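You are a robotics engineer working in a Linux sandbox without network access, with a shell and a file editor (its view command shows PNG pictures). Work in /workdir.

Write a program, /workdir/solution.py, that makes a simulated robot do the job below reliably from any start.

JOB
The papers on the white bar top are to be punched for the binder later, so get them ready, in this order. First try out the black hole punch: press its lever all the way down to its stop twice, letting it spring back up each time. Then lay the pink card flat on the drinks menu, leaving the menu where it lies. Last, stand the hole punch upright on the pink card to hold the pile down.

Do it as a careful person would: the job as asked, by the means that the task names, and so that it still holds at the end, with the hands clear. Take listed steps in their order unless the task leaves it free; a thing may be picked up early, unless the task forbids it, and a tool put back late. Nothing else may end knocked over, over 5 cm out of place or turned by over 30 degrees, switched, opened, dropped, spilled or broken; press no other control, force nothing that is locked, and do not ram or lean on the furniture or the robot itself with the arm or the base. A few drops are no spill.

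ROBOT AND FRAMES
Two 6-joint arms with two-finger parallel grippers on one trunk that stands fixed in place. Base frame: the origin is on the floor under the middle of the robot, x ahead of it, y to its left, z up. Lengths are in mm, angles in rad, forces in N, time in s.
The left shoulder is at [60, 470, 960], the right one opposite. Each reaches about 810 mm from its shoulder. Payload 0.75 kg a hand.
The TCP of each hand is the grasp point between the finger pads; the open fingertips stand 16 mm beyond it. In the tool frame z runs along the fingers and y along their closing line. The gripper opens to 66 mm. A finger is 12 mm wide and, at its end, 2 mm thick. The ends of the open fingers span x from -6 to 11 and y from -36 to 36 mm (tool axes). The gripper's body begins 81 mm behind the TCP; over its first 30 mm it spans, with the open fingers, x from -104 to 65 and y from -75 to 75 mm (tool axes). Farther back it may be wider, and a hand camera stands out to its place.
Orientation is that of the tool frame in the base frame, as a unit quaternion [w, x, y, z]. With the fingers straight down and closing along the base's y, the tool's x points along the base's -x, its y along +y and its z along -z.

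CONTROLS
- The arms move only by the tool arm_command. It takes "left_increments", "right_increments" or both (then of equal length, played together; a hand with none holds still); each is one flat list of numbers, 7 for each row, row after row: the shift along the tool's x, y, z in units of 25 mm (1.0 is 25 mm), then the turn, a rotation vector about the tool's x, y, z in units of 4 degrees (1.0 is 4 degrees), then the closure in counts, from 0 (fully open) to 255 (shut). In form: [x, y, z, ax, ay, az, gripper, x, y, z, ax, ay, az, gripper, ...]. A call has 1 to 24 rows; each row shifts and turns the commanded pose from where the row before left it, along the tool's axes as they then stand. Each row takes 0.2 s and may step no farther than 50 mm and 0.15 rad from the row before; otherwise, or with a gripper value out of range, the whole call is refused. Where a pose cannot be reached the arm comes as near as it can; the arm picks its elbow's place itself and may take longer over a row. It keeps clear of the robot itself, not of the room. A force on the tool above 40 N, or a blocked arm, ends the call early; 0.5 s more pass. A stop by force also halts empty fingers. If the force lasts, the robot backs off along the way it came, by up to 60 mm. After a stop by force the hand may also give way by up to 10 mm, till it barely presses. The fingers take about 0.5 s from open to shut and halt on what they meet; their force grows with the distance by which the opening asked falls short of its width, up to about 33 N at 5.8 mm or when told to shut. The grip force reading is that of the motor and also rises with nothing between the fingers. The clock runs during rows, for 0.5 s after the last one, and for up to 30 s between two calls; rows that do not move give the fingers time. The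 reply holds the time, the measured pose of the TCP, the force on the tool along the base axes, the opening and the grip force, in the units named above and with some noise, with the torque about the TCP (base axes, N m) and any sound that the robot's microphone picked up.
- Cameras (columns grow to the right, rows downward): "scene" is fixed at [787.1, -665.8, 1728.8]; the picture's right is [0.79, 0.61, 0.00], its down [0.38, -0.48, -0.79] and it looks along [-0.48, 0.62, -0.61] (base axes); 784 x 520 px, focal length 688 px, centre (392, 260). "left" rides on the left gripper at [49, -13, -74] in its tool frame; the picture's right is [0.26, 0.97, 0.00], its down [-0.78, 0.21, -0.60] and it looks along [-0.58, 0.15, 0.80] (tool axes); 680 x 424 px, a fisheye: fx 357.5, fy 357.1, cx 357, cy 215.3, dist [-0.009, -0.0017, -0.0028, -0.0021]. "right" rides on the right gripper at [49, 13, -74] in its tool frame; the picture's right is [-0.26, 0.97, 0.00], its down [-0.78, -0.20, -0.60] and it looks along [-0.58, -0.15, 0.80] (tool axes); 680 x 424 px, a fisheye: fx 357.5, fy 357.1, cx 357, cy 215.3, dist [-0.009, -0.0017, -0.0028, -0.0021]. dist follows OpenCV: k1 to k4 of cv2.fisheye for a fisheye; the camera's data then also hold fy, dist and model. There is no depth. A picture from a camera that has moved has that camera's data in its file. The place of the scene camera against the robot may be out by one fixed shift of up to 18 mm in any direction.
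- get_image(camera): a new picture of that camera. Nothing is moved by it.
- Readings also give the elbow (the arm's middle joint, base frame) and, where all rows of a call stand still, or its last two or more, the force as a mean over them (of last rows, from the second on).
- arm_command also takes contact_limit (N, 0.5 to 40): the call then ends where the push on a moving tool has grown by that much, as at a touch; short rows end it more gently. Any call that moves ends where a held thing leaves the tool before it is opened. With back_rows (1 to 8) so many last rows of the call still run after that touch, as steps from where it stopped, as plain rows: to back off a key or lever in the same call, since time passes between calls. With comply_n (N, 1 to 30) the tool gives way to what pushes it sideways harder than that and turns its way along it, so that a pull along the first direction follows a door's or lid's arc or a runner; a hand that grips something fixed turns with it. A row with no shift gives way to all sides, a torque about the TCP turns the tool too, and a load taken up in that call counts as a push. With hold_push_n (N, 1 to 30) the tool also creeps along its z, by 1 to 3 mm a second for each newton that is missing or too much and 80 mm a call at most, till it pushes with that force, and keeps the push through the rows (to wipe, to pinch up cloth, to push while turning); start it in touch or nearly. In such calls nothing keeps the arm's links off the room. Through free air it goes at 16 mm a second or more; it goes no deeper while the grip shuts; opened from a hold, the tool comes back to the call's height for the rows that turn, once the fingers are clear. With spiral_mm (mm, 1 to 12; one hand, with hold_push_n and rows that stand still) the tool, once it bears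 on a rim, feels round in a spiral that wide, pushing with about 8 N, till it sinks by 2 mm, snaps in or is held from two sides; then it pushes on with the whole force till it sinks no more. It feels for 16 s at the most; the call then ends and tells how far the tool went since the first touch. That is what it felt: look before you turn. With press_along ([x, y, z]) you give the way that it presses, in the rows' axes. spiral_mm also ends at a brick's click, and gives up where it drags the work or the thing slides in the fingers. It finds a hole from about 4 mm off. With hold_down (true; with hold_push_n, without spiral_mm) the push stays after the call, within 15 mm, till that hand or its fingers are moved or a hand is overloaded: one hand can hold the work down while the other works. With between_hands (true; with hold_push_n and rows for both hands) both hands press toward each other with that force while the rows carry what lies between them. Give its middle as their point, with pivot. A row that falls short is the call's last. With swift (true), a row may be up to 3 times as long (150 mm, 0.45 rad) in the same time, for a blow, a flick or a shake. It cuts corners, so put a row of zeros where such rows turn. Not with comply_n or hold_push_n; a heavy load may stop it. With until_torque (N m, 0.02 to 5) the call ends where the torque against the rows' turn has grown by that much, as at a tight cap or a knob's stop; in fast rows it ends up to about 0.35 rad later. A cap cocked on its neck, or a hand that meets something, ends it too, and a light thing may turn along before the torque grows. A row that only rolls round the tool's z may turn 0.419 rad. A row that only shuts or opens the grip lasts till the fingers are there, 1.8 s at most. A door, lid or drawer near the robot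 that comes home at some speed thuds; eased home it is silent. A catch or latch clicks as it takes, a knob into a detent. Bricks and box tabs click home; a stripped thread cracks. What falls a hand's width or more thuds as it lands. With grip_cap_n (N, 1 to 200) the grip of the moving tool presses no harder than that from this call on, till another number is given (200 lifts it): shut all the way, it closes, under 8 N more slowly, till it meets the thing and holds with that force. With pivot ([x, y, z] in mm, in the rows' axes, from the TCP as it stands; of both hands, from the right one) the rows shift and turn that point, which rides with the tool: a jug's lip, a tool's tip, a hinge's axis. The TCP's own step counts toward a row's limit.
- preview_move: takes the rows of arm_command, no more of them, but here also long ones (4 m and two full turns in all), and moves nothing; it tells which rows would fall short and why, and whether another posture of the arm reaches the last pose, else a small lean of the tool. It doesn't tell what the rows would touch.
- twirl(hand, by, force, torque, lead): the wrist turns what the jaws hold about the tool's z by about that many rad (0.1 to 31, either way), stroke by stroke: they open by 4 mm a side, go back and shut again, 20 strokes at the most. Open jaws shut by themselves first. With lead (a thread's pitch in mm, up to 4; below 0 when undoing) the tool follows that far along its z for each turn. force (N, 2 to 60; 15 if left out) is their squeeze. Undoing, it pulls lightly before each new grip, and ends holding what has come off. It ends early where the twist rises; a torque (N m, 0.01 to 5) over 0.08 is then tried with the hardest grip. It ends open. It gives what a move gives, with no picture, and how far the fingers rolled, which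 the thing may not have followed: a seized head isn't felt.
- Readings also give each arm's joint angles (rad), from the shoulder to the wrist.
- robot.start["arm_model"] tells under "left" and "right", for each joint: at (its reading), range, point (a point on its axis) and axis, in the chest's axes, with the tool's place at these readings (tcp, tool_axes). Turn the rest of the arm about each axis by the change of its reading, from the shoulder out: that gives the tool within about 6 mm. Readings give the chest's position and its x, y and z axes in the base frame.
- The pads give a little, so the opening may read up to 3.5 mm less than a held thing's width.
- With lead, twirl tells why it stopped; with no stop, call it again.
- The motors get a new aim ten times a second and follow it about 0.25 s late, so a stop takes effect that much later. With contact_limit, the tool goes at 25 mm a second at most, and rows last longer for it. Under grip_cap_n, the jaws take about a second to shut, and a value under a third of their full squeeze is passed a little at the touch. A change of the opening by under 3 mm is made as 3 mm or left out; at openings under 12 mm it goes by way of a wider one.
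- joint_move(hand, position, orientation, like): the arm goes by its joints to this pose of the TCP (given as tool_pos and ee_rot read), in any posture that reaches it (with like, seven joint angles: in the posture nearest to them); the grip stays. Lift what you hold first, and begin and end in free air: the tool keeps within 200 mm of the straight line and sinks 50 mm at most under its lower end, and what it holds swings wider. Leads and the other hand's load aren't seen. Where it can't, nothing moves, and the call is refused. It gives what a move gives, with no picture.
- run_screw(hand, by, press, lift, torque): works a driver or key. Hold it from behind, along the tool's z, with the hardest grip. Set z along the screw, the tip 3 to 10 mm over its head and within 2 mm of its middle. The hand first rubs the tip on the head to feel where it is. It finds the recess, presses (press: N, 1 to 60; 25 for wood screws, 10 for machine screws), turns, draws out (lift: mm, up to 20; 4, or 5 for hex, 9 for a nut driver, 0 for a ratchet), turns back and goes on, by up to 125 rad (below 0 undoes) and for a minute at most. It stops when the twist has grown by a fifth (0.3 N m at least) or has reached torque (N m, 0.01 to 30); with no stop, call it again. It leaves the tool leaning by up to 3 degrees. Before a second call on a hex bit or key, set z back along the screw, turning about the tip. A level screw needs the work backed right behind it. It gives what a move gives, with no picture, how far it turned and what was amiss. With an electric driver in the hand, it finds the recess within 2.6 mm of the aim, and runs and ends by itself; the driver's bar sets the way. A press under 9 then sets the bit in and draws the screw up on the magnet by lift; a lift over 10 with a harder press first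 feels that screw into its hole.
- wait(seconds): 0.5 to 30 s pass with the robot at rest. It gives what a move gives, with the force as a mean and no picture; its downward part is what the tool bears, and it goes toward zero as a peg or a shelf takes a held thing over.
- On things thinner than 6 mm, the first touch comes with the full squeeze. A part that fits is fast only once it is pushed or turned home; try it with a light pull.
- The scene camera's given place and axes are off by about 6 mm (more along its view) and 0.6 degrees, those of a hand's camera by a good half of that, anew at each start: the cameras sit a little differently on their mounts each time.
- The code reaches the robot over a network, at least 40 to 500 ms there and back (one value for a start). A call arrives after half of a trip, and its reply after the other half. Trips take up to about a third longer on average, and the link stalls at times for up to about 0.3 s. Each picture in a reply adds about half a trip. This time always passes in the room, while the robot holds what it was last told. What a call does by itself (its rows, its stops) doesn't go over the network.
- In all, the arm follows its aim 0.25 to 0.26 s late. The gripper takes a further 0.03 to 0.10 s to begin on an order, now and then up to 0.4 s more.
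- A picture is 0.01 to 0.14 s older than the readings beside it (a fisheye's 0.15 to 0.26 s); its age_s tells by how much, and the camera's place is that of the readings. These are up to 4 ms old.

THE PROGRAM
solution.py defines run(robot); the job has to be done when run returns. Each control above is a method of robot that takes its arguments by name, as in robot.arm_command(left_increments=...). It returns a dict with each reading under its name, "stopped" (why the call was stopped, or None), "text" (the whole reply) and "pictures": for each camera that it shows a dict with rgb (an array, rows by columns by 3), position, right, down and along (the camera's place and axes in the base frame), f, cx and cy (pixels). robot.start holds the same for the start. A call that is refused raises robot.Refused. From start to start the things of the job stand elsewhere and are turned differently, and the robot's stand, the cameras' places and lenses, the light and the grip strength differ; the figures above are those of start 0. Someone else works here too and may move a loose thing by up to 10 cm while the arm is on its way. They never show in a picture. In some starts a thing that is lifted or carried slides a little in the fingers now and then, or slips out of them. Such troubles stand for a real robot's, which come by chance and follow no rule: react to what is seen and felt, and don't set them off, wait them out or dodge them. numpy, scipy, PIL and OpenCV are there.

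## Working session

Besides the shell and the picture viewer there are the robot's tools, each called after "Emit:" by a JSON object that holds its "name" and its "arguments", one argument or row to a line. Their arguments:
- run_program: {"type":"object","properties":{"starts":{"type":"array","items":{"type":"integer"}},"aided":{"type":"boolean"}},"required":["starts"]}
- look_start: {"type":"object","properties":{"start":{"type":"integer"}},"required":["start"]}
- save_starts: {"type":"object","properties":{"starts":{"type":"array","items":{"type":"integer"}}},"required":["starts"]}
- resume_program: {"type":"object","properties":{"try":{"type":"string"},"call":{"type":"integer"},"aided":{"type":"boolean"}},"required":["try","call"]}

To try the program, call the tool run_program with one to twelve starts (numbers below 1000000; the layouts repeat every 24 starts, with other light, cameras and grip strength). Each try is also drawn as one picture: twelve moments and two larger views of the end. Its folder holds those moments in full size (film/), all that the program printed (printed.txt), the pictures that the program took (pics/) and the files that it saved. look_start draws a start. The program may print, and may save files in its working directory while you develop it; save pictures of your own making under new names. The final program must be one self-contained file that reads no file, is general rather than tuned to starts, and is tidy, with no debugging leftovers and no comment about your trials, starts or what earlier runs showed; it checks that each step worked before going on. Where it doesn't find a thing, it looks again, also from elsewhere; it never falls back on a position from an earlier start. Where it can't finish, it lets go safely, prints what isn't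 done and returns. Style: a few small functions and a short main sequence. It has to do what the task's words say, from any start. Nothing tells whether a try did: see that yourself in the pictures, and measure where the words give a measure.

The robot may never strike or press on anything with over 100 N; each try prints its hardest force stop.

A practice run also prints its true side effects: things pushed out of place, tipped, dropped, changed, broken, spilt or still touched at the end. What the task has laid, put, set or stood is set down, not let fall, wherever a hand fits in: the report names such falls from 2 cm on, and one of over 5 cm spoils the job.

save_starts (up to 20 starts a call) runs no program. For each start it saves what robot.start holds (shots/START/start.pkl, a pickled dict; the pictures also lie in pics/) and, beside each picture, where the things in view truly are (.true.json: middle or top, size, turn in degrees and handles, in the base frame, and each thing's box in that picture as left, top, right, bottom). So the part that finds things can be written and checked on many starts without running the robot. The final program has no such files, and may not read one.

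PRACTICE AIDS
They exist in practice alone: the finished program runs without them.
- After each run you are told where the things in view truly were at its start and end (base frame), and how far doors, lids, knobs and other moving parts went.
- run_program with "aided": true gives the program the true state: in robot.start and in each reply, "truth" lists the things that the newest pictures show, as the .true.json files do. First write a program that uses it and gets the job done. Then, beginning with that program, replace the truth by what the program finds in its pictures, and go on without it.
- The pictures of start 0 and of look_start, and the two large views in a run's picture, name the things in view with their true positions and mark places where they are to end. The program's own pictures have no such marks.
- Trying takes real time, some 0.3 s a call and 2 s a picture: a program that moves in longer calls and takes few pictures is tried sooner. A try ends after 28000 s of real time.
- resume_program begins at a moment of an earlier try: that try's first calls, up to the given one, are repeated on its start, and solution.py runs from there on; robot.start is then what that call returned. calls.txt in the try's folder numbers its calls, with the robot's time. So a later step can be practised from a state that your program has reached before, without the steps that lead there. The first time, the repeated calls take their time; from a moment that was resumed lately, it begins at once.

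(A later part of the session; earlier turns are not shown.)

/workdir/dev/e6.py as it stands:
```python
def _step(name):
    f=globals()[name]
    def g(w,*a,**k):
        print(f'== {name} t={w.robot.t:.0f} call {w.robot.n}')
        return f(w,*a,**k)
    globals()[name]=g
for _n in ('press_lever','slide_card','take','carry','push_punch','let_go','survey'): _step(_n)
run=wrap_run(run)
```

```bash
cd /workdir; ls; ls dev dev/src; wc -l dev/sol.py; cat dev/build.sh dev/mk.sh
```

```text
dev
pics
runs
shots
solution.py
start0
dev:
an10.py
an11.py
an12.py
an13.py
an14.py
an15.py
an16.py
an17.py
an18.py
an19.py
an2.py
an20.py
an21.py
an3.py
an4.py
an5.py
an6.py
an7.py
an8.py
an9.py
build.sh
carve.py
devhooks.py
e1.py
e10.py
e11.py
e12.py
e13.py
e2.py
e3.py
e4.py
e5.py
e6.py
e7.py
e8.py
e9.py
ed.py
fitdbg.py
fitfinger.py
fitshape.py
fitshow.py
kin.py
lay.py
mk.sh
mont.py
moves.py
plot.py
replay.py
resume.py
rp.py
shot.py
sol.py
src
src_v015
summ.py
t_hand.py
t_nudge.py
t_plan.py
t_scene.py
tr.sh
vis0.py
zoom.py
zoom2.py

dev/src:
10_geometry.py
20_arm_model.py
30_vision.py
40_world.py
50_motion.py
60_plans.py
70_steps.py
1324 dev/sol.py
#!/bin/bash
cd /workdir/dev; cat src/*.py > sol.py
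#!/bin/bash
cd /workdir/dev; ./build.sh; cat sol.py devhooks.py e6.py $1 > ../solution.py; python3 -c "import ast;ast.parse(open('/workdir/solution.py').read())"; python3 -m pyflakes sol.py 2>/dev/null
```

```bash
cd /workdir/dev; ./build.sh; sed -n 1,450p sol.py
```

```text
"""Try out the hole punch, lay the pink card on the menu, and stand the punch on the card.

Lengths are in mm and angles in rad. Poses are 4 x 4 matrices in the base frame; a thing on the bar
has a place (x, y, yaw). The outlines of the things are fitted in every picture, which locates them
and also calibrates the joints and cameras. All moves are planned on that estimate.
"""
from collections import namedtuple
from functools import partial
from itertools import islice, product

import cv2
import numpy as np
from scipy.ndimage import map_coordinates
from scipy.spatial.transform import Rotation

DEG = np.pi / 180


# ---------------------------------------------------------------------------------------- geometry

def shift(x=0.0, y=0.0, z=0.0):
    return np.array([[1, 0, 0, x], [0, 1, 0, y], [0, 0, 1, z], [0, 0, 0, 1.0]])


def turn(axis, angle):
    i, j = {"x": (1, 2), "y": (2, 0), "z": (0, 1)}[axis]
    pose = np.eye(4)
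    pose[i, i] = pose[j, j] = np.cos(angle)
    pose[j, i] = np.sin(angle)
    pose[i, j] = -pose[j, i]
    return pose


def placed(place):
    return shift(place[0], place[1]) @ turn("z", place[2])


def nudge(six):
    """The pose for a shift and a rotation vector."""
    pose = shift(*six[:3])
    pose[:3, :3] = cv2.Rodrigues(np.array(six[3:], float))[0]
    return pose


def unnudge(pose):
    return np.r_[pose[:3, 3], Rotation.from_matrix(pose[:3, :3]).as_rotvec()]


def inverse(pose):
    return np.linalg.inv(pose)


def apply(pose, points):
    return np.asarray(points, float) @ pose[:3, :3].T + pose[:3, 3]


def wrap(angle, period=2 * np.pi):
    return (angle + period / 2) % period - period / 2


def excess(value, limit, scale):
    return np.maximum(value - limit, 0) / scale


def unit(vectors):
    return vectors / np.maximum(np.linalg.norm(vectors, axis=-1, keepdims=True), 1e-9)


def box(xs, ys, zs):
    return np.array(list(product(xs, ys, zs)), float)


def gap(shape, place, other_shape, other_place):
    """The distance between the footprints of two things, by their separating axes; below 0 where they overlap."""
    a, b = apply(placed(place), shape)[:, :2], apply(placed(other_place), other_shape)[:, :2]
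    angles = np.add.outer([place[2], other_place[2]], np.arange(4) * np.pi / 2).ravel()
    axes = np.array([np.cos(angles), np.sin(angles)])
    return ((a @ axes).min(0) - (b @ axes).max(0)).max()


def outside(shape, place, points):
    """How far points lie beyond the sides of a flat thing; below 0 within them."""
    local = apply(inverse(placed(place)), points)
    return np.maximum(shape.min(0) - local, local - shape.max(0))[..., :2].max(-1)


def rounded_box(half_x, ys, zs, radius):
    arc = np.linspace(0, np.pi / 2, 4)
    return np.array([(sx * (half_x - radius + radius * np.cos(a)), y + sy * radius * (np.sin(a) - 1), z)
                     for sx in (-1, 1) for sy, y in zip((-1, 1), ys) for a in arc for z in zs])


# ------------------------------------------------------------------------------------------ shapes
# Each shape is a list of convex parts. The punch has its hinge at +y and its lever rises towards -y.

CARD = box((-63.5, 63.5), (-38, 38), (1.5,))
MENU = box((-70, 70), (-105, 105), (1,))
MENU_HEAD = box((-70, 70), (55.5, 105), (1,))
MENU_TEXT = box((-55, 52), (-88, 43), (1,))
BAR = box((0, 300), (-700, 700), (0,))
LEVER_RIBS = [np.vstack([box((-51, 51), (y,), (z - 7.5, z)), box((-20, 20), (y,), (z + 2,))])
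              for y, z in ((30, 40.5), (10, 54), (-8, 62), (-26, 67), (-44, 70.5))]
PUNCH = [rounded_box(55.5, (-51, 51), (1, 15.5), 6), rounded_box(49.5, (2, 43), (15.5, 36), 3)]
PUNCH += [np.vstack(ribs) for ribs in zip(LEVER_RIBS, LEVER_RIBS[1:])]
SHAPES = {"punch": PUNCH, "card": [CARD], "menu": [MENU]}


def finger_parts(opening):
    """The two fingers' blades and then their knuckles, in the tool frame."""
    blade, knuckle = [((-1.4, 8.7), 0.5, (15,)), ((-12.6, 21.4), 28, (-48,))], [((-16, 32), 32, (-47, -81))]
    return [np.vstack([box(xs, (side * opening / 2, side * (opening / 2 + thick)), zs) for xs, thick, zs in part])
            for part in (blade, knuckle) for side in (-1, 1)]


HINGE, HANDLE, STROKE = np.array([0, 29, 34.0]), np.array([0, -30, 70.0]), 16 * DEG
LEVER_GRIP, LEVER_SLOPE = (0, -27, 64), 12.5 * DEG
FOOT_RADIUS = 62  # how far from the punch's middle its friction on the bar acts
CARD_THICK, MENU_THICK = 1.5, 1.0
CARD_HOLD, CARD_LIFT, PUNCH_LIFT, LAY_OPENING = 14, 12, 30, 44
PINCHED = {"card": (0.3, 6), "punch": (4, 16)}  # the widths that the shut fingers read on a thing
TIP = np.array([3.6, 0, 15])
FLIP = turn("y", np.pi)
BLADES = [apply(FLIP, blade) for blade in finger_parts(66)[:2]]  # turned so that the hand's camera is above them
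HAND_PARTS = [box((-30, 40), (-75, 75), (-111, -81)), box((-104, 65), (-28, 28), (-125, -81)),
              box((-45, 30), (-32, 32), (-200, -125))]  # rail, bracket with camera, wrist


# -------------------------------------------------------------------------------------- kinematics

class Linkage:
    """One arm's kinematics: waist, shoulder, elbow and a spherical wrist."""

    def __init__(self, start, side):
        model = start["arm_model"][side]
        points = np.array(model["point"])
        upper, fore = points[3] - points[1], points[5] - points[3]
        self.shoulder = points[1] + np.round(start["chest position"])
        self.upper, self.fore = np.linalg.norm(upper), np.linalg.norm(fore)
        self.hand = np.linalg.norm(points[5] - model["tcp"])
        self.crook = np.arctan2(upper[0], upper[2]) - model["at"][1]
        self.sense = model["axis"][0][2]
        self.low, self.high = (np.delete(model["range"], 2, axis=0) + [5 * DEG, -5 * DEG]).T
        self.low[2], self.low[4] = 27 * DEG, 14 * DEG  # never straight at the elbow or the wrist

    def frames(self, q):
        """The frames of the elbow, the wrist and the tool."""
        waist = shift(*self.shoulder) @ turn("z", self.sense * q[0])
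        elbow = waist @ turn("y", q[1] + self.crook) @ shift(z=self.upper) @ turn("y", q[2] - self.crook)
        wrist = elbow @ shift(z=self.fore) @ turn("z", self.sense * q[3]) @ turn("y", q[4])
        return elbow, wrist, wrist @ turn("z", self.sense * q[5]) @ shift(z=self.hand)

    def pose(self, q):
        return self.frames(q)[2]

    def solve(self, pose):
        """The joint angles for a tool pose, or None where it is out of reach."""
        x, y, z = pose[:3, 3] - self.hand * pose[:3, 2] - self.shoulder
        square = x * x + y * y + z * z
        cosine = (square - self.upper ** 2 - self.fore ** 2) / (2 * self.upper * self.fore)
        if abs(cosine) > 1:
            return None
        waist, bend = np.arctan2(y, x), np.arccos(cosine)
        lean = np.arctan2(np.hypot(x, y), z) - np.arctan2(self.fore * np.sin(bend), self.upper + self.fore * cosine)
        rest = (turn("z", waist) @ turn("y", lean + bend)).T @ pose
        q = np.array([self.sense * waist, lean - self.crook, bend + self.crook,
                      self.sense * np.arctan2(rest[1, 2], rest[0, 2]), np.arccos(np.clip(rest[2, 2], -1, 1)),
                      self.sense * np.arctan2(rest[2, 1], -rest[2, 0])])
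        return q if np.all((q >= self.low) & (q <= self.high)) else None

    def links(self, q):
        """The middle lines of the upper arm and the forearm, as points."""
        elbow, wrist, _ = self.frames(q)
        return np.linspace(self.shoulder, elbow[:3, 3], 8), np.linspace(elbow[:3, 3], wrist[:3, 3], 8)


# ------------------------------------------------------------------------------------------ vision

class Picture:
    """A picture with its lens and the features that tell the things from the bar."""

    def __init__(self, reply, name):
        self.name, data = name, reply["pictures"][name]
        self.given = shift(*data["position"])
        axes = np.column_stack([data["right"], data["down"], data["along"]])
        self.given[:3, :3] = Rotation.from_matrix(axes).as_matrix()
        self.focal = np.array([data["f"], data.get("fy", data["f"])])
        self.centre = np.array([data["cx"], data["cy"]]) - 0.5
        self.dist = data.get("dist")
        self.rgb = cv2.GaussianBlur(data["rgb"].astype(np.float32), (0, 0), 0.7) + 4
        self.clear = np.ones(self.rgb.shape[:2], np.float32)
        self.features = {}

    def project(self, points):
        """The pixels of points given in the camera's frame."""
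        if self.dist is None:
            return points[..., :2] / np.maximum(points[..., 2:], 1.0) * self.focal + self.centre
        angle = np.minimum(np.arctan2(np.hypot(points[..., 0], points[..., 1]), points[..., 2]), 1.5)
        radius = angle * np.polyval([*self.dist[::-1], 1], angle ** 2)
        return unit(points[..., :2]) * radius[..., None] * self.focal + self.centre

    def hide(self, view, parts, margin):
        """Marks the pixels that convex parts may cover. view takes them into the camera's frame."""
        cover = np.zeros(self.clear.shape, np.uint8)
        for part in parts:
            points = apply(view, np.linspace(part[:, None], part[None], 5).reshape(-1, 3))
            points = points[points[:, 2] > 0.3 * np.linalg.norm(points, axis=1)]
            if len(points) > 2:
                cv2.fillConvexPoly(cover, cv2.convexHull(self.project(points).astype(np.int32)), 1)
        self.clear[cv2.dilate(cover, np.ones((2 * margin + 1,) * 2, np.uint8)) > 0] = 0

    def balance(self, bar_points):
        """Measures colour and brightness against those of the bar top."""
        pixels = self.project(bar_points)
        pixels = pixels[sample(self.clear, pixels) > 0]
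        if len(pixels) < 20:
            return False
        colours = np.column_stack([sample(self.rgb[..., i], pixels) for i in range(3)])
        bright = colours[colours[:, 1] >= np.percentile(colours[:, 1], 30)]
        tint = np.median(bright / bright[:, 1:2], axis=0)
        red, green, blue = np.moveaxis(self.rgb / (tint * np.percentile(bright[:, 1], 30)), 2, 0).astype(np.float32)
        light = np.maximum(red, green)
        pink = np.clip(3 * np.minimum(red - green, 6 * (blue - green) + 0.1) / np.maximum(light, 0.7), 0, 1)
        stroke = cv2.morphologyEx(light, cv2.MORPH_BLACKHAT, np.ones((7, 7), np.uint8)) * (pink < 0.3)
        self.features = {"pink": pink, "light": light, "shade": -np.minimum(light, 1.1),
                         "dark": np.clip(2.5 * (0.85 - light), 0, 1), "ink": np.clip(20 * cv2.blur(stroke, (15, 15)), 0, 1)}
        return True


def sample(image, pixels):
    return map_coordinates(image, [pixels[..., 1], pixels[..., 0]], order=1)


def cast(eye, points, height):
    """Where the rays from the eye through the points meet the level at this height."""
    drop = np.maximum(eye[2] - points[..., 2:], 1.0)
    return eye[:2] + (points[..., :2] - eye[:2]) * (eye[2] - height) / drop


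def outline(parts, eye, spacing):
    """Points on a shape's silhouette as seen from the eye, and their tangents (anticlockwise)."""
    shadows = [cast(eye, part, 0).astype(np.float32) for part in parts]
    hulls = [cv2.convexHull(shadow) for shadow in shadows]
    points, tangents = [], []
    for part, shadow in zip(parts, shadows):
        corners = part[cv2.convexHull(shadow, returnPoints=False)[:, 0]]
        for a, b in zip(corners, np.roll(corners, -1, axis=0)):
            count = round(np.linalg.norm(b - a) / spacing)
            points += [a + (b - a) * (i + 0.5) / count for i in range(count)]
            tangents += [unit(b - a)] * count
    points, tangents = np.array(points), np.array(tangents)
    spots = cast(eye, points, 0)
    beside = spots + 1.5 * unit(cast(eye, points + tangents, 0) - spots) @ [[0, -1], [1, 0]]
    free = [all(cv2.pointPolygonTest(hull, tuple(spot), False) < 0 for hull in hulls) for spot in beside]
    return points[free], tangents[free]


def match(picture, camera, layers, around, reach, yaws, usable, favour=0.0):
    """For each yaw, the best score (1 is a perfect match) and place of a shape within reach of a place.

    The picture is laid out on the bar and compared with the shape's silhouette. The camera's pose is taken
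    from the bar's level, and layers are (feature, parts) pairs. The given place itself gains by favour.
    """
    cell, half = 3.0, 45
    height = max(part[:, 2].max() for part in layers[0][1]) / 2
    steps = [cell * np.arange(-(r // cell + half), r // cell + half + 1) for r in reach]
    grid = np.stack(np.meshgrid(around[0] + steps[0], around[1] + steps[1], [height]), -1)[:, :, 0]
    pixels = picture.project(apply(inverse(camera), grid))
    known = sample(picture.clear, pixels) * usable(grid)
    maps = [((2 * sample(picture.features[name], pixels) - 1) * known).astype(np.float32) for name, _ in layers]
    spots = grid[half:-half, half:-half, :2]
    nearness = favour * np.exp(-0.5 * np.square((spots - around[:2]) / 30).sum(2))
    matches = []
    for yaw in yaws:
        score = nearness * np.exp(-0.5 * (wrap(yaw - around[2]) / (12 * DEG)) ** 2)
        for (name, parts), seen in zip(layers, maps):
            inside = np.zeros((2 * half + 1,) * 2, np.uint8)
            for part in parts:
                corners = cast(camera[:3, 3], apply(placed([*around[:2], yaw]), part), height) - around[:2]
                cv2.fillConvexPoly(inside, cv2.convexHull(((corners / cell + half) * 16).astype(np.int32)), 1, shift=4)
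            rim = cv2.dilate(inside, np.ones((9, 9), np.uint8)) - inside
            template = 0.2 * inside / inside.sum() if name == "ink" else (inside / inside.sum() - rim / rim.sum()) / 2
            score = score + cv2.matchTemplate(seen, template.astype(np.float32), cv2.TM_CCORR)
        _, top, _, (column, row) = cv2.minMaxLoc(score)
        matches.append((top, *spots[row, column], yaw))
    return np.array(sorted(matches, reverse=True))


def find_steps(picture, feature, pixels, normals, span):
    """Along each normal: the offset at which the feature falls most, its fall, and whether all was in view."""
    offsets = np.arange(-span - 1.5, span + 1.6, 0.5)
    lines = pixels[:, None] + normals[:, None] * offsets[:, None]
    values = sample(picture.features[feature], lines)
    falls = values[:, :-6] - values[:, 6:]
    favoured = falls * np.exp(-0.5 * (offsets[3:-3] / span) ** 2)
    near = np.abs(np.arange(falls.shape[1]) - favoured.argmax(1)[:, None]) <= 4
    strength = (falls * near).max(1)
    weights = np.maximum(falls - 0.6 * strength[:, None], 1e-9) * near
    return weights @ offsets[3:-3] / weights.sum(1), strength, sample(picture.clear, lines).min(1) > 0.5


# ---------------------------------------------------------------------------------------- estimate

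SIDES = ("left", "right")
BAR_LEVEL = 1035.0
LAYERS = {"punch": [("dark", PUNCH)], "card": [("pink", [CARD])], "menu": [("pink", [MENU_HEAD]), ("ink", [MENU_TEXT])]}
EDGES = {"punch": [("shade", PUNCH, 0.15)], "card": [("pink", [CARD], 0.25)],  # feature, parts, least step
         "menu": [("pink", [MENU_HEAD], 0.25), ("light", [MENU], 0.04)],
         "bar": [("light", [BAR], 0.2)], "fingers": [("shade", BLADES, 0.2)]}
SLACK = {"punch": 1.1, "card": 0.3, "menu": 0.3, "bar": 1.0, "fingers": 0.1}  # how far an outline may lie from the shape's
ANYWHERE = [150, 150, 1]
SPREADS = {"level": [2], "bar": [25, 1e-3, 2 * DEG], "scene camera": [12] * 3 + [0.6 * DEG] * 3,
           "jitter": [1] * 3 + [0.15 * DEG] * 3,
           **{side: np.array([0.8, 0.8, 1, 2, 2, 2]) * DEG for side in SIDES},
           **{side + " camera": [2.5, 2.5, 5] + [0.3 * DEG] * 3 for side in SIDES},
           **{name + suffix: ANYWHERE for name in LAYERS for suffix in ("", " moved")}}
SLOT = {name: np.arange(end - len(spread), end) for (name, spread), end in
        zip(SPREADS.items(), np.cumsum([len(spread) for spread in SPREADS.values()]))}
PRIOR = np.concatenate(list(SPREADS.values())).astype(float)
Fit = namedtuple("Fit", "share cover mean cov")  # share of the outline in view that fits, share of it in view
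SURPRISING = 25


def surprise(name, mean, cov):
    """The square of how far a thing seems to have moved, in standard deviations."""
    slot = SLOT[name + " moved"]
    return mean[slot] @ np.linalg.solve(cov[np.ix_(slot, slot)], mean[slot])


class World:
    """One Gaussian estimate of the joints' offsets, the cameras' errors, the bar and the things on it."""

    def __init__(self, robot):
        self.robot, self.readings = robot, robot.start
        self.linkages = {side: Linkage(robot.start, side) for side in SIDES}
        self.mean, self.cov = np.zeros(len(PRIOR)), np.diag(PRIOR ** 2)
        self.found, self.unsure = set(), set(LAYERS)  # unsure: not seen since it was last touched
        self.held = {}  # name: the side that holds it, and its pose in the tool frame
        self.presses, self.doubts, self.slippery = 0, 0, False

    def __getitem__(self, name):
        return self.mean[SLOT[name]]

    @property
    def level(self):
        return BAR_LEVEL + self["level"][0]

    @property
    def covered(self):
        """Whether the punch stands on the card or right beside it."""
        return gap(CARD, self["card"], PUNCH[0], self["punch"]) < 25

    def reading(self, side):
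        return np.delete(self.readings[side + "_joint angles"], 2)

    def joints(self, side):
        return self.reading(side) + self[side]

    def tool(self, side):
        return self.linkages[side].pose(self.joints(side))

    def frame(self, name):
        return shift(z=self.level) @ placed(self[name])

    def inland(self, points):
        """How far points lie behind the bar's near edge."""
        x, _, yaw = self["bar"]
        return (points[..., 0] - x) * np.cos(yaw) + points[..., 1] * np.sin(yaw)

    def expect(self, name, place, spread=ANYWHERE):
        """Replaces what is known of a thing's place."""
        slot = SLOT[name]
        self.mean[slot] = place
        self.cov[slot] = self.cov[:, slot] = 0
        self.cov[slot, slot] = np.square(spread)

    def touched(self, name, place):
        """Notes that a thing should now lie at about this place."""
        self.expect(name, place, [20, 20, 20 * DEG])
        self.unsure.add(name)

    def released(self, name):
        side, hold = self.held.pop(name)
        pose = self.tool(side) @ hold
        self.touched(name, [*pose[:2, 3], np.arctan2(pose[1, 0], pose[0, 0])])

    def camera(self, picture, mean):
        """A picture's true camera pose, with the bar's level as height zero."""
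        pose, name = picture.given, picture.name
        if name in SIDES:
            linkage, q = self.linkages[name], self.reading(name)
            pose = linkage.pose(q + mean[SLOT[name]]) @ inverse(linkage.pose(q)) @ pose @ nudge(mean[SLOT["jitter"]])
        return shift(z=-BAR_LEVEL - mean[SLOT["level"]][0]) @ pose @ nudge(mean[SLOT[name + " camera"]])

    def view(self, picture, name, mean):
        """The pose of a thing in a picture's camera frame."""
        if name == "fingers":
            as_read = self.linkages[picture.name].pose(self.reading(picture.name))
            return inverse(picture.given @ nudge(mean[SLOT[picture.name + " camera"]])) @ as_read @ FLIP
        place = mean[SLOT[name]] + (mean[SLOT[name + " moved"]] if name in LAYERS else 0)
        return inverse(self.camera(picture, mean)) @ placed(place)

    def carried(self, picture, name):
        """The pose of a held thing in a picture's camera frame."""
        side, hold = self.held[name]
        return inverse(self.camera(picture, self.mean)) @ raised(self.tool(side) @ hold, -self.level)

    def take(self, camera):
        """A picture with the robot blanked out, or None if it shows too little of the bar."""
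        picture = Picture(self.robot.get_image(camera=camera), camera)
        back = inverse(self.camera(picture, self.mean))
        for side in SIDES:
            parts = finger_parts(self.readings[side + "_width"]) + (HAND_PARTS if side != camera else [])
            parts = [apply(self.tool(side), part) for part in parts]
            if side != camera:
                parts += [(link[[0, -1], None] + box(*[(-30, 30)] * 3)).reshape(-1, 3)
                          for link in self.linkages[side].links(self.joints(side))]
            picture.hide(back @ shift(z=-self.level), parts, 14 if side == camera else 6)
        return picture if picture.balance(apply(back, box(range(400, 760, 15), range(-600, 600, 15), (0,)))) else None

    def see(self, camera):
        """Takes a picture into the estimate, and returns the names of the things that it shows well."""
        picture, seen = self.take(camera), set()
        if picture is None:
            return seen
        if "bar" not in self.found:
            self.find_bar(picture)
        if camera in SIDES and camera not in self.found and self.readings[camera + "_width"] > 65:
            seen |= {camera} if self.refine(picture, "fingers", 0.8) else set()
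        for name in self.held:
            picture.hide(self.carried(picture, name), SHAPES[name], 10)
        for name in [name for name in LAYERS if name not in self.held]:
            clear = picture.clear.copy()
            if name == "card" and "menu" in self.found:  # the menu's head is pink too
                picture.hide(self.view(picture, "menu", self.mean), [MENU_HEAD], 3)
            seen |= {name} if self.locate(picture, name) else set()
            picture.clear = clear
            if name != "menu" and name in seen | self.found - self.unsure:
                picture.hide(self.view(picture, name, self.mean), SHAPES[name], 3)
        self.keep_unmoved(seen & set(LAYERS))
        if self.inland(self.camera(picture, self.mean)[:3, 3]) > 45:  # from in front, the bar's side passes for its top
            seen |= {"edge"} if self.refine(picture, "bar", 0.7) else set()
        self.expect("jitter", 0, SPREADS["jitter"])
        self.found |= seen
        self.unsure -= seen
        if not (self.unsure or self.held or "card" in seen) and self.covered and self.doubts < 2:
            if self.stray_pink(picture) > 500:
                self.unsure.add("card")
                self.doubts += 1
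        return seen
```

```bash
cd /workdir/dev; sed -n 450,900p sol.py
```

```text
    def stray_pink(self, picture):
        """The area of pink round the menu that is neither its head nor the card, if that lies where it should."""
        grid = apply(placed(self["menu"]), box(range(-200, 201, 4), range(-220, 221, 4), (0,)))
        away = np.minimum(outside(MENU_HEAD, self["menu"], grid), outside(CARD, self["card"], grid))
        pixels = picture.project(apply(inverse(self.camera(picture, self.mean)), grid[np.minimum(away, self.inland(grid)) > 12]))
        return 16 * ((sample(picture.features["pink"], pixels) > 0.5) * sample(picture.clear, pixels)).sum()

    def find_bar(self, picture):
        xs, back = np.arange(200, 520, 3.0), inverse(self.camera(picture, self.mean))
        pixels = picture.project(apply(back, box(xs, range(-500, 500, 10), (0,)))).reshape(len(xs), -1, 2)
        known = sample(picture.clear, pixels)
        dark = (sample(picture.features["dark"], pixels) * known).sum(1) > 0.6 * known.sum(1)
        self.mean[SLOT["bar"][0]] = xs[dark].max(initial=xs[0])
        self.found.add("bar")

    def over_bar(self, picture, points):
        """Whether the bar top lies behind these points, so that a dark thing there stands out."""
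        depth = self.inland(cast(self.camera(picture, self.mean)[:3, 3], points, 0))
        return (depth > 6) & (depth < 640)

    def refine(self, picture, name, share):
        """Takes in an outline that is about where it is expected, if so much of it fits."""
        fit = self.fit(picture, name, self.mean, (35, 15, 9))
        if fit.share > share:
            self.mean, self.cov = fit.mean, fit.cov
        return fit.share > share

    def locate(self, picture, name):
        """Takes in the best fit of a thing. A glimpse may confirm its place; a new place or turn needs more."""
        def turned(fit):
            return name in self.found and abs(fit.mean[SLOT[name + " moved"][2]]) > 45 * DEG

        def same(fit):
            return name in self.found and not turned(fit) and surprise(name, fit.mean, fit.cov) < SURPRISING

        fits = [self.fit(picture, name, guess, (15, 9)) for guess in self.search(picture, name)]
        best = max(fits, key=lambda fit: fit.share + 0.2 * fit.cover + 0.1 * same(fit), default=None)
        if best is None or best.share < (0.65 if same(best) else 0.78 if turned(best) else 0.7):
            return False
        if best.cover < (0.25 if same(best) and name not in self.unsure else 0.45 if turned(best) else 0.4):
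            return False
        self.mean, self.cov = best.mean, best.cov
        return True

    def search(self, picture, name):
        """Guesses of the estimate with a thing where the picture may show it: near where it was, or else anywhere."""
        def matches(around, reach, yaws, favour=0.0):
            return match(picture, eye, LAYERS[name], np.array(around), reach, around[2] + yaws * DEG,
                         lambda points: self.over_bar(picture, points) if name == "punch" else 1, favour)

        eye, half = self.camera(picture, self.mean), 90 if name == "card" else 180
        if name in self.found:
            if unit(eye[:3, 3] - [*self[name][:2], 0])[2] < 0.35:  # too flat a view
                return []
            rough = matches(self[name], (140, 140), np.arange(-half, half, 6), 0.08)
        else:
            place = matches((self["bar"][0] + 180, 0, 0), (230, 600), np.arange(-half, half, 15))[0, 1:]
            rough = matches(place, (60, 60), np.arange(-half, half, 6))
        rough, guesses = rough[rough[:, 0] > max(0.3, rough[0, 0] - 0.2)], []
        while len(rough) and len(guesses) < (5 if name == "punch" else 1):
            place = matches(rough[0, 1:], (9, 9), np.arange(-6, 7, 2))[0, 1:]
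            rough = rough[np.abs(wrap(rough[:, 3] - place[2])) > 40 * DEG]
            guesses.append(self.mean.copy())
            guesses[-1][SLOT[name + " moved"]] = place - self[name]
        return guesses

    def edges(self, picture, name, mean, span):
        """A thing's outline as the picture shows it: rows of point, pixel and normal; how many could show; of how many."""
        view, rows, total = self.view(picture, name, mean), [], 0
        for feature, parts, least in EDGES[name]:
            points, tangents = outline(parts, inverse(view)[:3, 3], 3 if name == "fingers" else 7)
            pixels = picture.project(apply(view, points))
            normals = unit(picture.project(apply(view, points + tangents)) - pixels) @ [[0, 1], [-1, 0]]
            offsets, steps, clear = find_steps(picture, feature, pixels, normals, span)
            if name == "fingers":
                clear = points[:, 2] < 12
            elif name == "punch":
                clear &= self.over_bar(picture, apply(self.camera(picture, mean) @ view, points))
            elif feature == "light":
                clear &= points[:, 0] == 0 if name == "bar" else (points[:, 1] < MENU_HEAD[0, 1] - 5) & (steps > least)
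            rows.append(np.column_stack([points, pixels + normals * offsets[:, None], normals, steps > least])[clear])
            total += len(points) * (feature != "light")
        rows = np.vstack(rows)
        return rows[rows[:, 7] > 0, :7], len(rows), max(total, 1)

    def fit(self, picture, name, guess, spans):
        """The estimate that fits a thing's outline to the picture, starting from a guess."""
        def misses(state):
            pixels = picture.project(apply(self.view(picture, name, state), rows[:, :3]))
            return ((pixels - rows[:, 3:5]) * rows[:, 5:]).sum(1)

        mean, steps = guess, np.diag(np.minimum(PRIOR, 1) * 1e-4)
        prior = np.linalg.inv(self.cov / np.outer(PRIOR, PRIOR)) / np.outer(PRIOR, PRIOR)
        noise = 1.5 * np.hypot(1, SLACK[name] * picture.focal[0] / np.linalg.norm(self.view(picture, name, guess)[:3, 3]))
        for span in (*spans, 2.5 * noise, 2 * noise):
            rows, in_view, total = self.edges(picture, name, mean, span)
            miss, start = misses(mean), mean
            slope = np.column_stack([(misses(mean + step) - miss) / step.max() for step in steps])
            for _ in range(4):
                weight = 1 / (1 + (3 * (miss + slope @ (mean - start)) / span) ** 2) / noise ** 2
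                cov = np.linalg.inv(prior + slope.T * weight @ slope)
                mean = start + cov @ (prior @ (guess - start) - slope.T * weight @ miss)
        share = np.exp(-(misses(mean) / noise) ** 4).sum() / max(in_view, 20)
        return Fit(share, in_view / total, mean, (cov + cov.T) / 2)

    def keep_unmoved(self, names):
        """Things that are where they were tighten the calibration; the others get their new places."""
        names = sorted(names)
        while names:
            name = min(names, key=lambda name: surprise(name, self.mean, self.cov))
            slot = SLOT[name + " moved"]
            if name in self.found and surprise(name, self.mean, self.cov) < SURPRISING:
                gain = self.cov[:, slot] @ np.linalg.inv(self.cov[np.ix_(slot, slot)])
                self.mean, self.cov = self.mean - gain @ self.mean[slot], self.cov - gain @ self.cov[slot]
            else:
                merge = np.eye(len(PRIOR))
                merge[SLOT[name], slot] = 1
                self.mean, self.cov = merge @ self.mean, merge @ self.cov @ merge.T
            self.expect(name + " moved", 0)
            names.remove(name)


# ------------------------------------------------------------------------------------------ motion

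class Trouble(Exception):
    """A step cannot be done as planned."""


def aimed(azimuth, dip, roll):
    """The tool turned so that it points along the azimuth and down by dip. At roll 0 the fingers close level."""
    return turn("z", azimuth) @ turn("y", np.pi / 2 + dip) @ turn("z", roll)


def tip_at(point, attitude):
    """The tool's pose with the shut fingertips at a point."""
    return shift(*point) @ attitude @ shift(*-TIP)


def raised(pose, height):
    return shift(z=height) @ pose


def along(poses, step=10, turn_step=4 * DEG):
    """Poses in small steps on the straight lines through the given ones."""
    chain = [poses[0]]
    for a, b in zip(poses, poses[1:]):
        twist = unnudge(inverse(a) @ b)
        count = int(max(np.linalg.norm(twist[:3]) / step, np.linalg.norm(twist[3:]) / turn_step)) + 1
        chain += [a @ nudge(twist * (i + 1) / count) for i in range(count)]
    return chain


def surface_points(parts, count):
    return np.vstack([np.unique(np.linspace(part[:, None], part[None], count).reshape(-1, 3), axis=0) for part in parts])


class Arm:
    """Moves one arm to true poses, making up for its offsets, its sag and its friction."""
    BENT = 57 * DEG  # with a straighter elbow the joints' friction reads as a force near the robot's limit
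    HAND = surface_points(HAND_PARTS, 3)
    FINGERS = {opening: surface_points(finger_parts(opening), 4) for opening in (0, 66)}

    def __init__(self, world, side):
        self.world, self.side, self.linkage = world, side, world.linkages[side]
        self.home = self.goal = self.aim = world.reading(side)  # the joints are told aim so that they read goal
        self.sag, self.lead = np.zeros(6), np.zeros(6)  # sag beyond the usual; the side from which friction is led
        self.opening = 66
        self.mount = inverse(self.linkage.pose(self.home)) @ Picture(world.robot.start, side).given
        self.take_over()

    @property
    def pose(self):
        """Where the tool was last sent."""
        return self.linkage.pose(self.goal + self.world[self.side])

    @property
    def tip(self):
        """Where the shut fingertips are."""
        return apply(self.world.tool(self.side), TIP)

    @property
    def width(self):
        return self.world.readings[self.side + "_width"]

    def bearing(self, point):
        return np.arctan2(*(point[:2] - self.linkage.shoulder[:2])[::-1])

    def distance(self, point):
        return np.linalg.norm(point[:2] - self.linkage.shoulder[:2])

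    def clearance(self, q, fingers=66, punch=PUNCH, bar=True):
        """The least distance of the arm from the bar and these parts of the punch. fingers is their opening, or None."""
        points = self.HAND if fingers is None else np.vstack([self.HAND, self.FINGERS[fingers]])
        links = np.vstack(self.linkage.links(q))
        radii = np.r_[np.zeros(len(points)), np.full(len(links), 35)]
        points = np.vstack([apply(self.linkage.pose(q), points), links])
        gaps = [np.column_stack([points[:, 2] - self.world.level, -self.world.inland(points)])] * bar
        if "punch" in self.world.found:
            local = apply(inverse(self.world.frame("punch")), points)
            gaps += [np.maximum(part.min(0) - local, local - part.max(0)) for part in punch]
        return min((np.linalg.norm(np.maximum(gap, 0), axis=1) + np.minimum(gap.max(1), 0) - radii).min() for gap in gaps)

    def solve(self, poses, leap=np.inf):
        """The joint angles for a chain of poses, or None if it is out of reach."""
        path = []
        for pose in poses:
            path.append(self.linkage.solve(pose))
            if path[-1] is None or len(path) > 1 and np.abs(path[-1] - path[-2]).max() > leap:
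                return None

    def strain(self, poses):
        """A cost for stretching and for coming near the joints' limits in these poses; infinite if out of reach."""
        path = self.solve(poses)
        if path is None:
            return np.inf
        room = np.minimum(path - self.linkage.low, self.linkage.high - path).min(0)
        return 4 * np.exp(-room / (10 * DEG)).sum() + excess(self.BENT, path[:, 2].min(), 7 * DEG) ** 2

    def passes(self, poses, margin, **checks):
        """Whether the straight lines through the poses are in reach and clear by the margin."""
        path = self.solve(along(poses, 20, 8 * DEG), 40 * DEG)
        return path is not None and all(self.clearance(q, **checks) >= margin for q in path[::-1])

    def command(self, goal):
        """What the joints must be told so that they come to rest at the goal."""
        reach = np.linalg.norm(self.linkage.frames(goal)[1][:2, 3] - self.linkage.shoulder[:2]) / 500
        weight = np.array([0, 1.35 * reach, 0.4, 0, 0, 0]) * DEG
        friction = np.array([0.15, 0.3 + 0.8 * reach, 0.45, 0.12, 0.2, 0.15]) * DEG
        return goal - weight - self.sag + friction * self.lead

    def take_over(self):
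        """Makes the commanded pose known, as it is not at the start or after a stop."""
        for _ in range(3):
            self.goal, self.lead = self.world.reading(self.side), np.zeros(6)
            self.aim = self.command(self.goal)
            pose = self.linkage.pose(self.aim)
            try:
                self.world.readings = self.world.robot.joint_move(
                    hand=self.side, position=pose[:3, 3].tolist(), like=np.insert(self.aim, 2, 0).tolist(),
                    orientation=np.roll(Rotation.from_matrix(pose[:3, :3]).as_quat(), 1).tolist())
            except self.world.robot.Refused:
                break
            if not self.world.readings["stopped"]:
                return
        self.goal = self.aim = self.world.reading(self.side)

    def follow(self, path, opening=None):
        """Goes through true joint angles, one row each where the limits allow. Returns why it stopped, if it did."""
        openings = np.linspace(self.opening, self.opening if opening is None else opening, len(path) + 1)[1:]
        rows = []
        for q, self.opening in zip(path, openings):
            goal = q - self.world[self.side]
            self.lead = np.clip(self.lead + (goal - self.goal) / (0.08 * DEG), -1, 1)
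            aim = self.command(goal)
            step = unnudge(inverse(self.linkage.pose(self.aim)) @ self.linkage.pose(aim))
            count = int(max(np.linalg.norm(step[:3]) / 40, np.linalg.norm(step[3:]) / 0.12)) + 1
            poses = [self.linkage.pose(part) for part in np.linspace(self.aim, aim, count + 1)]
            rows += [[*unnudge(inverse(a) @ b) / np.repeat([25, 4 * DEG], 3), 255 * (1 - self.opening / 66)]
                     for a, b in zip(poses, poses[1:])]
            self.goal, self.aim = goal, aim
        for start in range(0, len(rows), 24):
            increments = {self.side + "_increments": np.ravel(rows[start:start + 24]).tolist()}
            reply = self.world.readings = self.world.robot.arm_command(**increments)
            if reply["stopped"] or "out of reach" in reply["text"]:
                self.take_over()
                return reply["stopped"] or "out of reach"
        return None

    def settle(self, tolerance):
        """In free air: learns the sag, and corrects until the tool is within the tolerance of its goal."""
        for _ in range(4):
            if np.linalg.norm((self.pose - self.world.tool(self.side))[:3, 3]) < tolerance:
                return
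            miss = self.goal - self.world.reading(self.side)
            self.sag = self.sag - 0.8 * np.clip(miss, -2 * DEG, 2 * DEG)
            self.lead = np.where(np.abs(miss) > 0.12 * DEG, np.sign(miss), self.lead)
            self.follow([self.goal + self.world[self.side]])

    def line(self, *poses, step=10, opening=None):
        """Moves the tool along straight lines through the poses. A stop of the stretched arm may be only its friction."""
        path, stopped = self.solve(along([self.pose, *poses], step)[1:], 40 * DEG), "out of reach"
        for _ in range(0 if path is None else 3):
            stopped = self.follow(path, opening)
            if not stopped or "force" not in stopped or self.goal[2] > self.BENT:
                break
            path = path[np.argmin(np.linalg.norm(path - self.goal - self.world[self.side], axis=1)):]
        if stopped:
            raise Trouble(f"the {self.side} arm was held up ({stopped})")

    def attempt(self, *poses, step=10):
        """Moves the tool straight through the poses, and tells whether it got there."""
        try:
            self.line(*poses, step=step)
        except Trouble:
            return False
        return True

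    def grip(self, opening):
        """Opens or shuts the fingers where they are."""
        self.opening = opening
        self.follow([self.goal + self.world[self.side]] * 3)

    def route(self, q):
        """A way through free air to true joint angles, with the shoulder leaning back as far as is needed."""
        here, routes = self.goal + self.world[self.side], []
        enough = min(45, self.clearance(here), self.clearance(q)) - 5
        for lean in np.arange(0, 57, 7) * DEG:
            corners = [here, here - [0, lean, 0, 0, 0, 0], q - [0, lean, 0, 0, 0, 0], q]
            path = [part for a, b in zip(corners, corners[1:]) if np.any(a != b)
                    for part in np.linspace(a, b, int(np.abs(b - a).max() / 0.1) + 2)[1:]] + [q]
            routes.append((min(self.clearance(part) for part in path), path))
            if routes[-1][0] >= enough:
                break
        room, path = max(routes, key=lambda route: route[0])
        if room < min(enough, 12):
            raise Trouble(f"the {self.side} arm has no clear way")
        return path

    def travel(self, q, opening=66):
        self.sag = np.zeros(6)
        for _ in range(3):
            stopped = self.follow(self.route(q), opening)
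            if not stopped:
                return
        raise Trouble(f"the {self.side} arm was held up on its way ({stopped})")

    def arrive(self, pose, opening):
        """Travels to a pose, the last bit straight from above where it is near something."""
        stage = raised(pose, 60)
        if not self.passes([pose], 40) and self.passes([stage, pose], 10):
            self.travel(self.linkage.solve(stage), opening)
            self.line(pose)
        else:
            self.travel(self.linkage.solve(pose), opening)
        self.settle(2)

    def park(self):
        rest = self.home - [0, 8 * DEG, 0, 0, 0, 0]
        if np.abs(self.goal - rest).max() > 10 * DEG:
            self.travel(rest + self.world[self.side])

    def look(self, point, roll=None):
        """Points the hand camera at a spot on the bar, as steeply as the reach allows, and takes a picture."""
        target = np.r_[point[:2], self.world.level]
        sight = unit(self.mount[:3, 2] - 0.2 * self.mount[:3, 1])
        here, options = self.goal + self.world[self.side], []
        rolls = np.arange(-150, 151, 30) * DEG if roll is None else roll + np.array([-20, 0, 20]) * DEG
        for swing, dip, spin, distance in product(np.arange(-45, 46, 15) * DEG, np.arange(20, 91, 10) * DEG, rolls,
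                                                  (230, 270, 320, 380, 450)):
            pose = aimed(self.bearing(target) + swing, dip, spin)
            ray = pose[:3, :3] @ sight
            pose[:3, 3] = target - distance * ray - pose[:3, :3] @ self.mount[:3, 3]
            q = self.linkage.solve(pose) if ray[2] < -0.45 else None
            if q is not None and q[2] > self.BENT:
                options.append((np.arccos(-ray[2]) / DEG + distance / 5 + np.abs(q - here).max() / DEG / 8, q))
        for _, q in sorted(options, key=lambda option: option[0]):
            if self.clearance(q) > 50:
                self.travel(q)
                return self.world.see(self.side)
        return set()


# ------------------------------------------------------------------------------------------- plans
# A planner yields plans, the best first: an arm and the poses that its tool goes through.
# In plans for an empty hand the first two poses touch nothing.

def ranked(options):
    """The plans that are in reach among options (cost, arm, poses), the cheapest first."""
    rated = [(cost + arm.strain(poses), arm, poses) for cost, arm, poses in options]
    return (option[1:] for option in sorted(rated, key=lambda option: option[0]) if option[0] < np.inf)


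def first(plans, purpose):
    plan = next(plans, None)
    if plan is None:
        raise Trouble(f"no way to {purpose}")
    return plan


def fingertip_attitudes(arm, point, dips=(65, 55, 45, 38, 32, 26), rolls=(0, -40, 40, -90, 90)):
    """Ways to hold the hand for work with the shut fingertips, each with a cost."""
    for swing, dip, roll in product((0, -25, 25), dips, rolls):
        yield abs(swing) / 25 + (65 - dip) / 8 + abs(roll) / 40, aimed(arm.bearing(point) + swing * DEG, dip * DEG, roll * DEG)


def plan_press(world, arms):
    """Poses: above the lever, just over it, with the lever at its stop, and as far beyond that as may be asked."""
    hinge = world.frame("punch") @ shift(*HINGE)
    up, down = apply(hinge, HANDLE - HINGE), apply(hinge @ turn("x", STROKE), HANDLE - HINGE)
    points = [up + [0, 0, 8], down, down - [0, 0, 80]]
    options = [(cost, arm, [tip_at(point, attitude) for point in [up + [0, 0, 35] - 35 * attitude[:3, 2], *points]])
               for arm in arms for cost, attitude in fingertip_attitudes(arm, up)]
    return ((arm, poses) for arm, poses in ranked(options)
            if arm.passes(poses[:1], 25) and arm.passes(poses[:3], 15, fingers=None))


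def pinch_depth(world, place):
    """How far behind the bar's edge the card's middle is to lie, so that it juts out enough but does not fall."""
    return max(CARD_HOLD, world.inland(place[:2]) - world.inland(apply(placed(place), CARD)).min() - 40)


def strokes(world, arms, ways, dips):
    """Poses for the shut fingertips on one of some ways (cost, points) on the bar: above, just over, along, and off it."""
    options = []
    for arm, (extra, way) in product(arms, ways):
        for cost, attitude in fingertip_attitudes(arm, (way[0] + way[-1]) / 2, dips, (0, -90, 90)):
            points = [way[0] + [0, 0, 50] - 25 * attitude[:3, 2], way[0] + [0, 0, 8], *way, way[-1] + [0, 0, 30]]
            options.append((cost + extra, arm, [tip_at(point, attitude) for point in points]))
    return ((arm, poses) for arm, poses in ranked(options)
            if world.inland(apply(poses[2], TIP)) > 10 and arm.passes(poses[:1], 25) and arm.passes(poses, 15, fingers=None)
            and arm.passes([raised(pose, -12) for pose in poses[2:-1]], 8, fingers=0, bar=False))


def drags(world, arms, places):
    """Strokes that drag the card through places by its face. The fingertips grip it only when they are steep."""
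    inward, ways = placed(world["bar"])[:3, 0], []
    for cost, spot in ((0, 8), (5, -27)):
        start, *rest = [np.r_[place[:2], world.level + CARD_THICK] + spot * inward for place in places]
        ways.append((cost, [start, *(point + inward * max(20 - world.inland(point), 0) for point in rest)]))
    return strokes(world, arms, ways, (65, 58, 52))


def sweeps(world, arms, places):
    """Strokes that push the card by its rear edge towards the next place; only a short way, as it turns aside."""
    card, way = raised(placed(places[0]), world.level), (places[1] - places[0]) * [1, 1, 0]
    backward = -unit(way) @ card[:3, :3]
    axis = np.argmax(np.abs(backward))
    through = backward * CARD.max(0)[axis] / max(abs(backward[axis]), 0.7)
    rear = apply(card, np.where(np.arange(3) == axis, through, np.clip(through, -22, 22)))
    points = [rear + unit(way) * length for length in (-14, min(np.linalg.norm(way), 70) - 3)]
    return strokes(world, arms, [(0, points)] * int(outside(MENU, world["menu"], np.linspace(*points, 9)).min() > 8), (65, 55, 45, 38, 32))


def slides(world, arms, places):
    for method in (sweeps, drags) if world.slippery else (drags, sweeps):
        yield from method(world, arms, places)


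def plan_slide(world, arms):
    """Strokes that bring the card to the bar's edge. A long way ends a little short, to be safe."""
    card, inward = world["card"], placed(world["bar"])[:3, 0]
    depth = pinch_depth(world, card)
    short = 14 if world.inland(card[:2]) - depth > 40 else 0
    for aside in sorted(range(-240, 241, 20), key=abs):
        corner = card + [0, aside, 0]
        end = corner - inward * (world.inland(corner[:2]) - depth)
        for way in [[card, end], [card, corner, end]][:2 if aside else 1]:
            places = np.vstack([np.linspace(a, b, 10) for a, b in zip(way, way[1:])])
            room = [min(gap(CARD, place, MENU, world["menu"]), gap(CARD, place, PUNCH[0], world["punch"])) for place in places]
```

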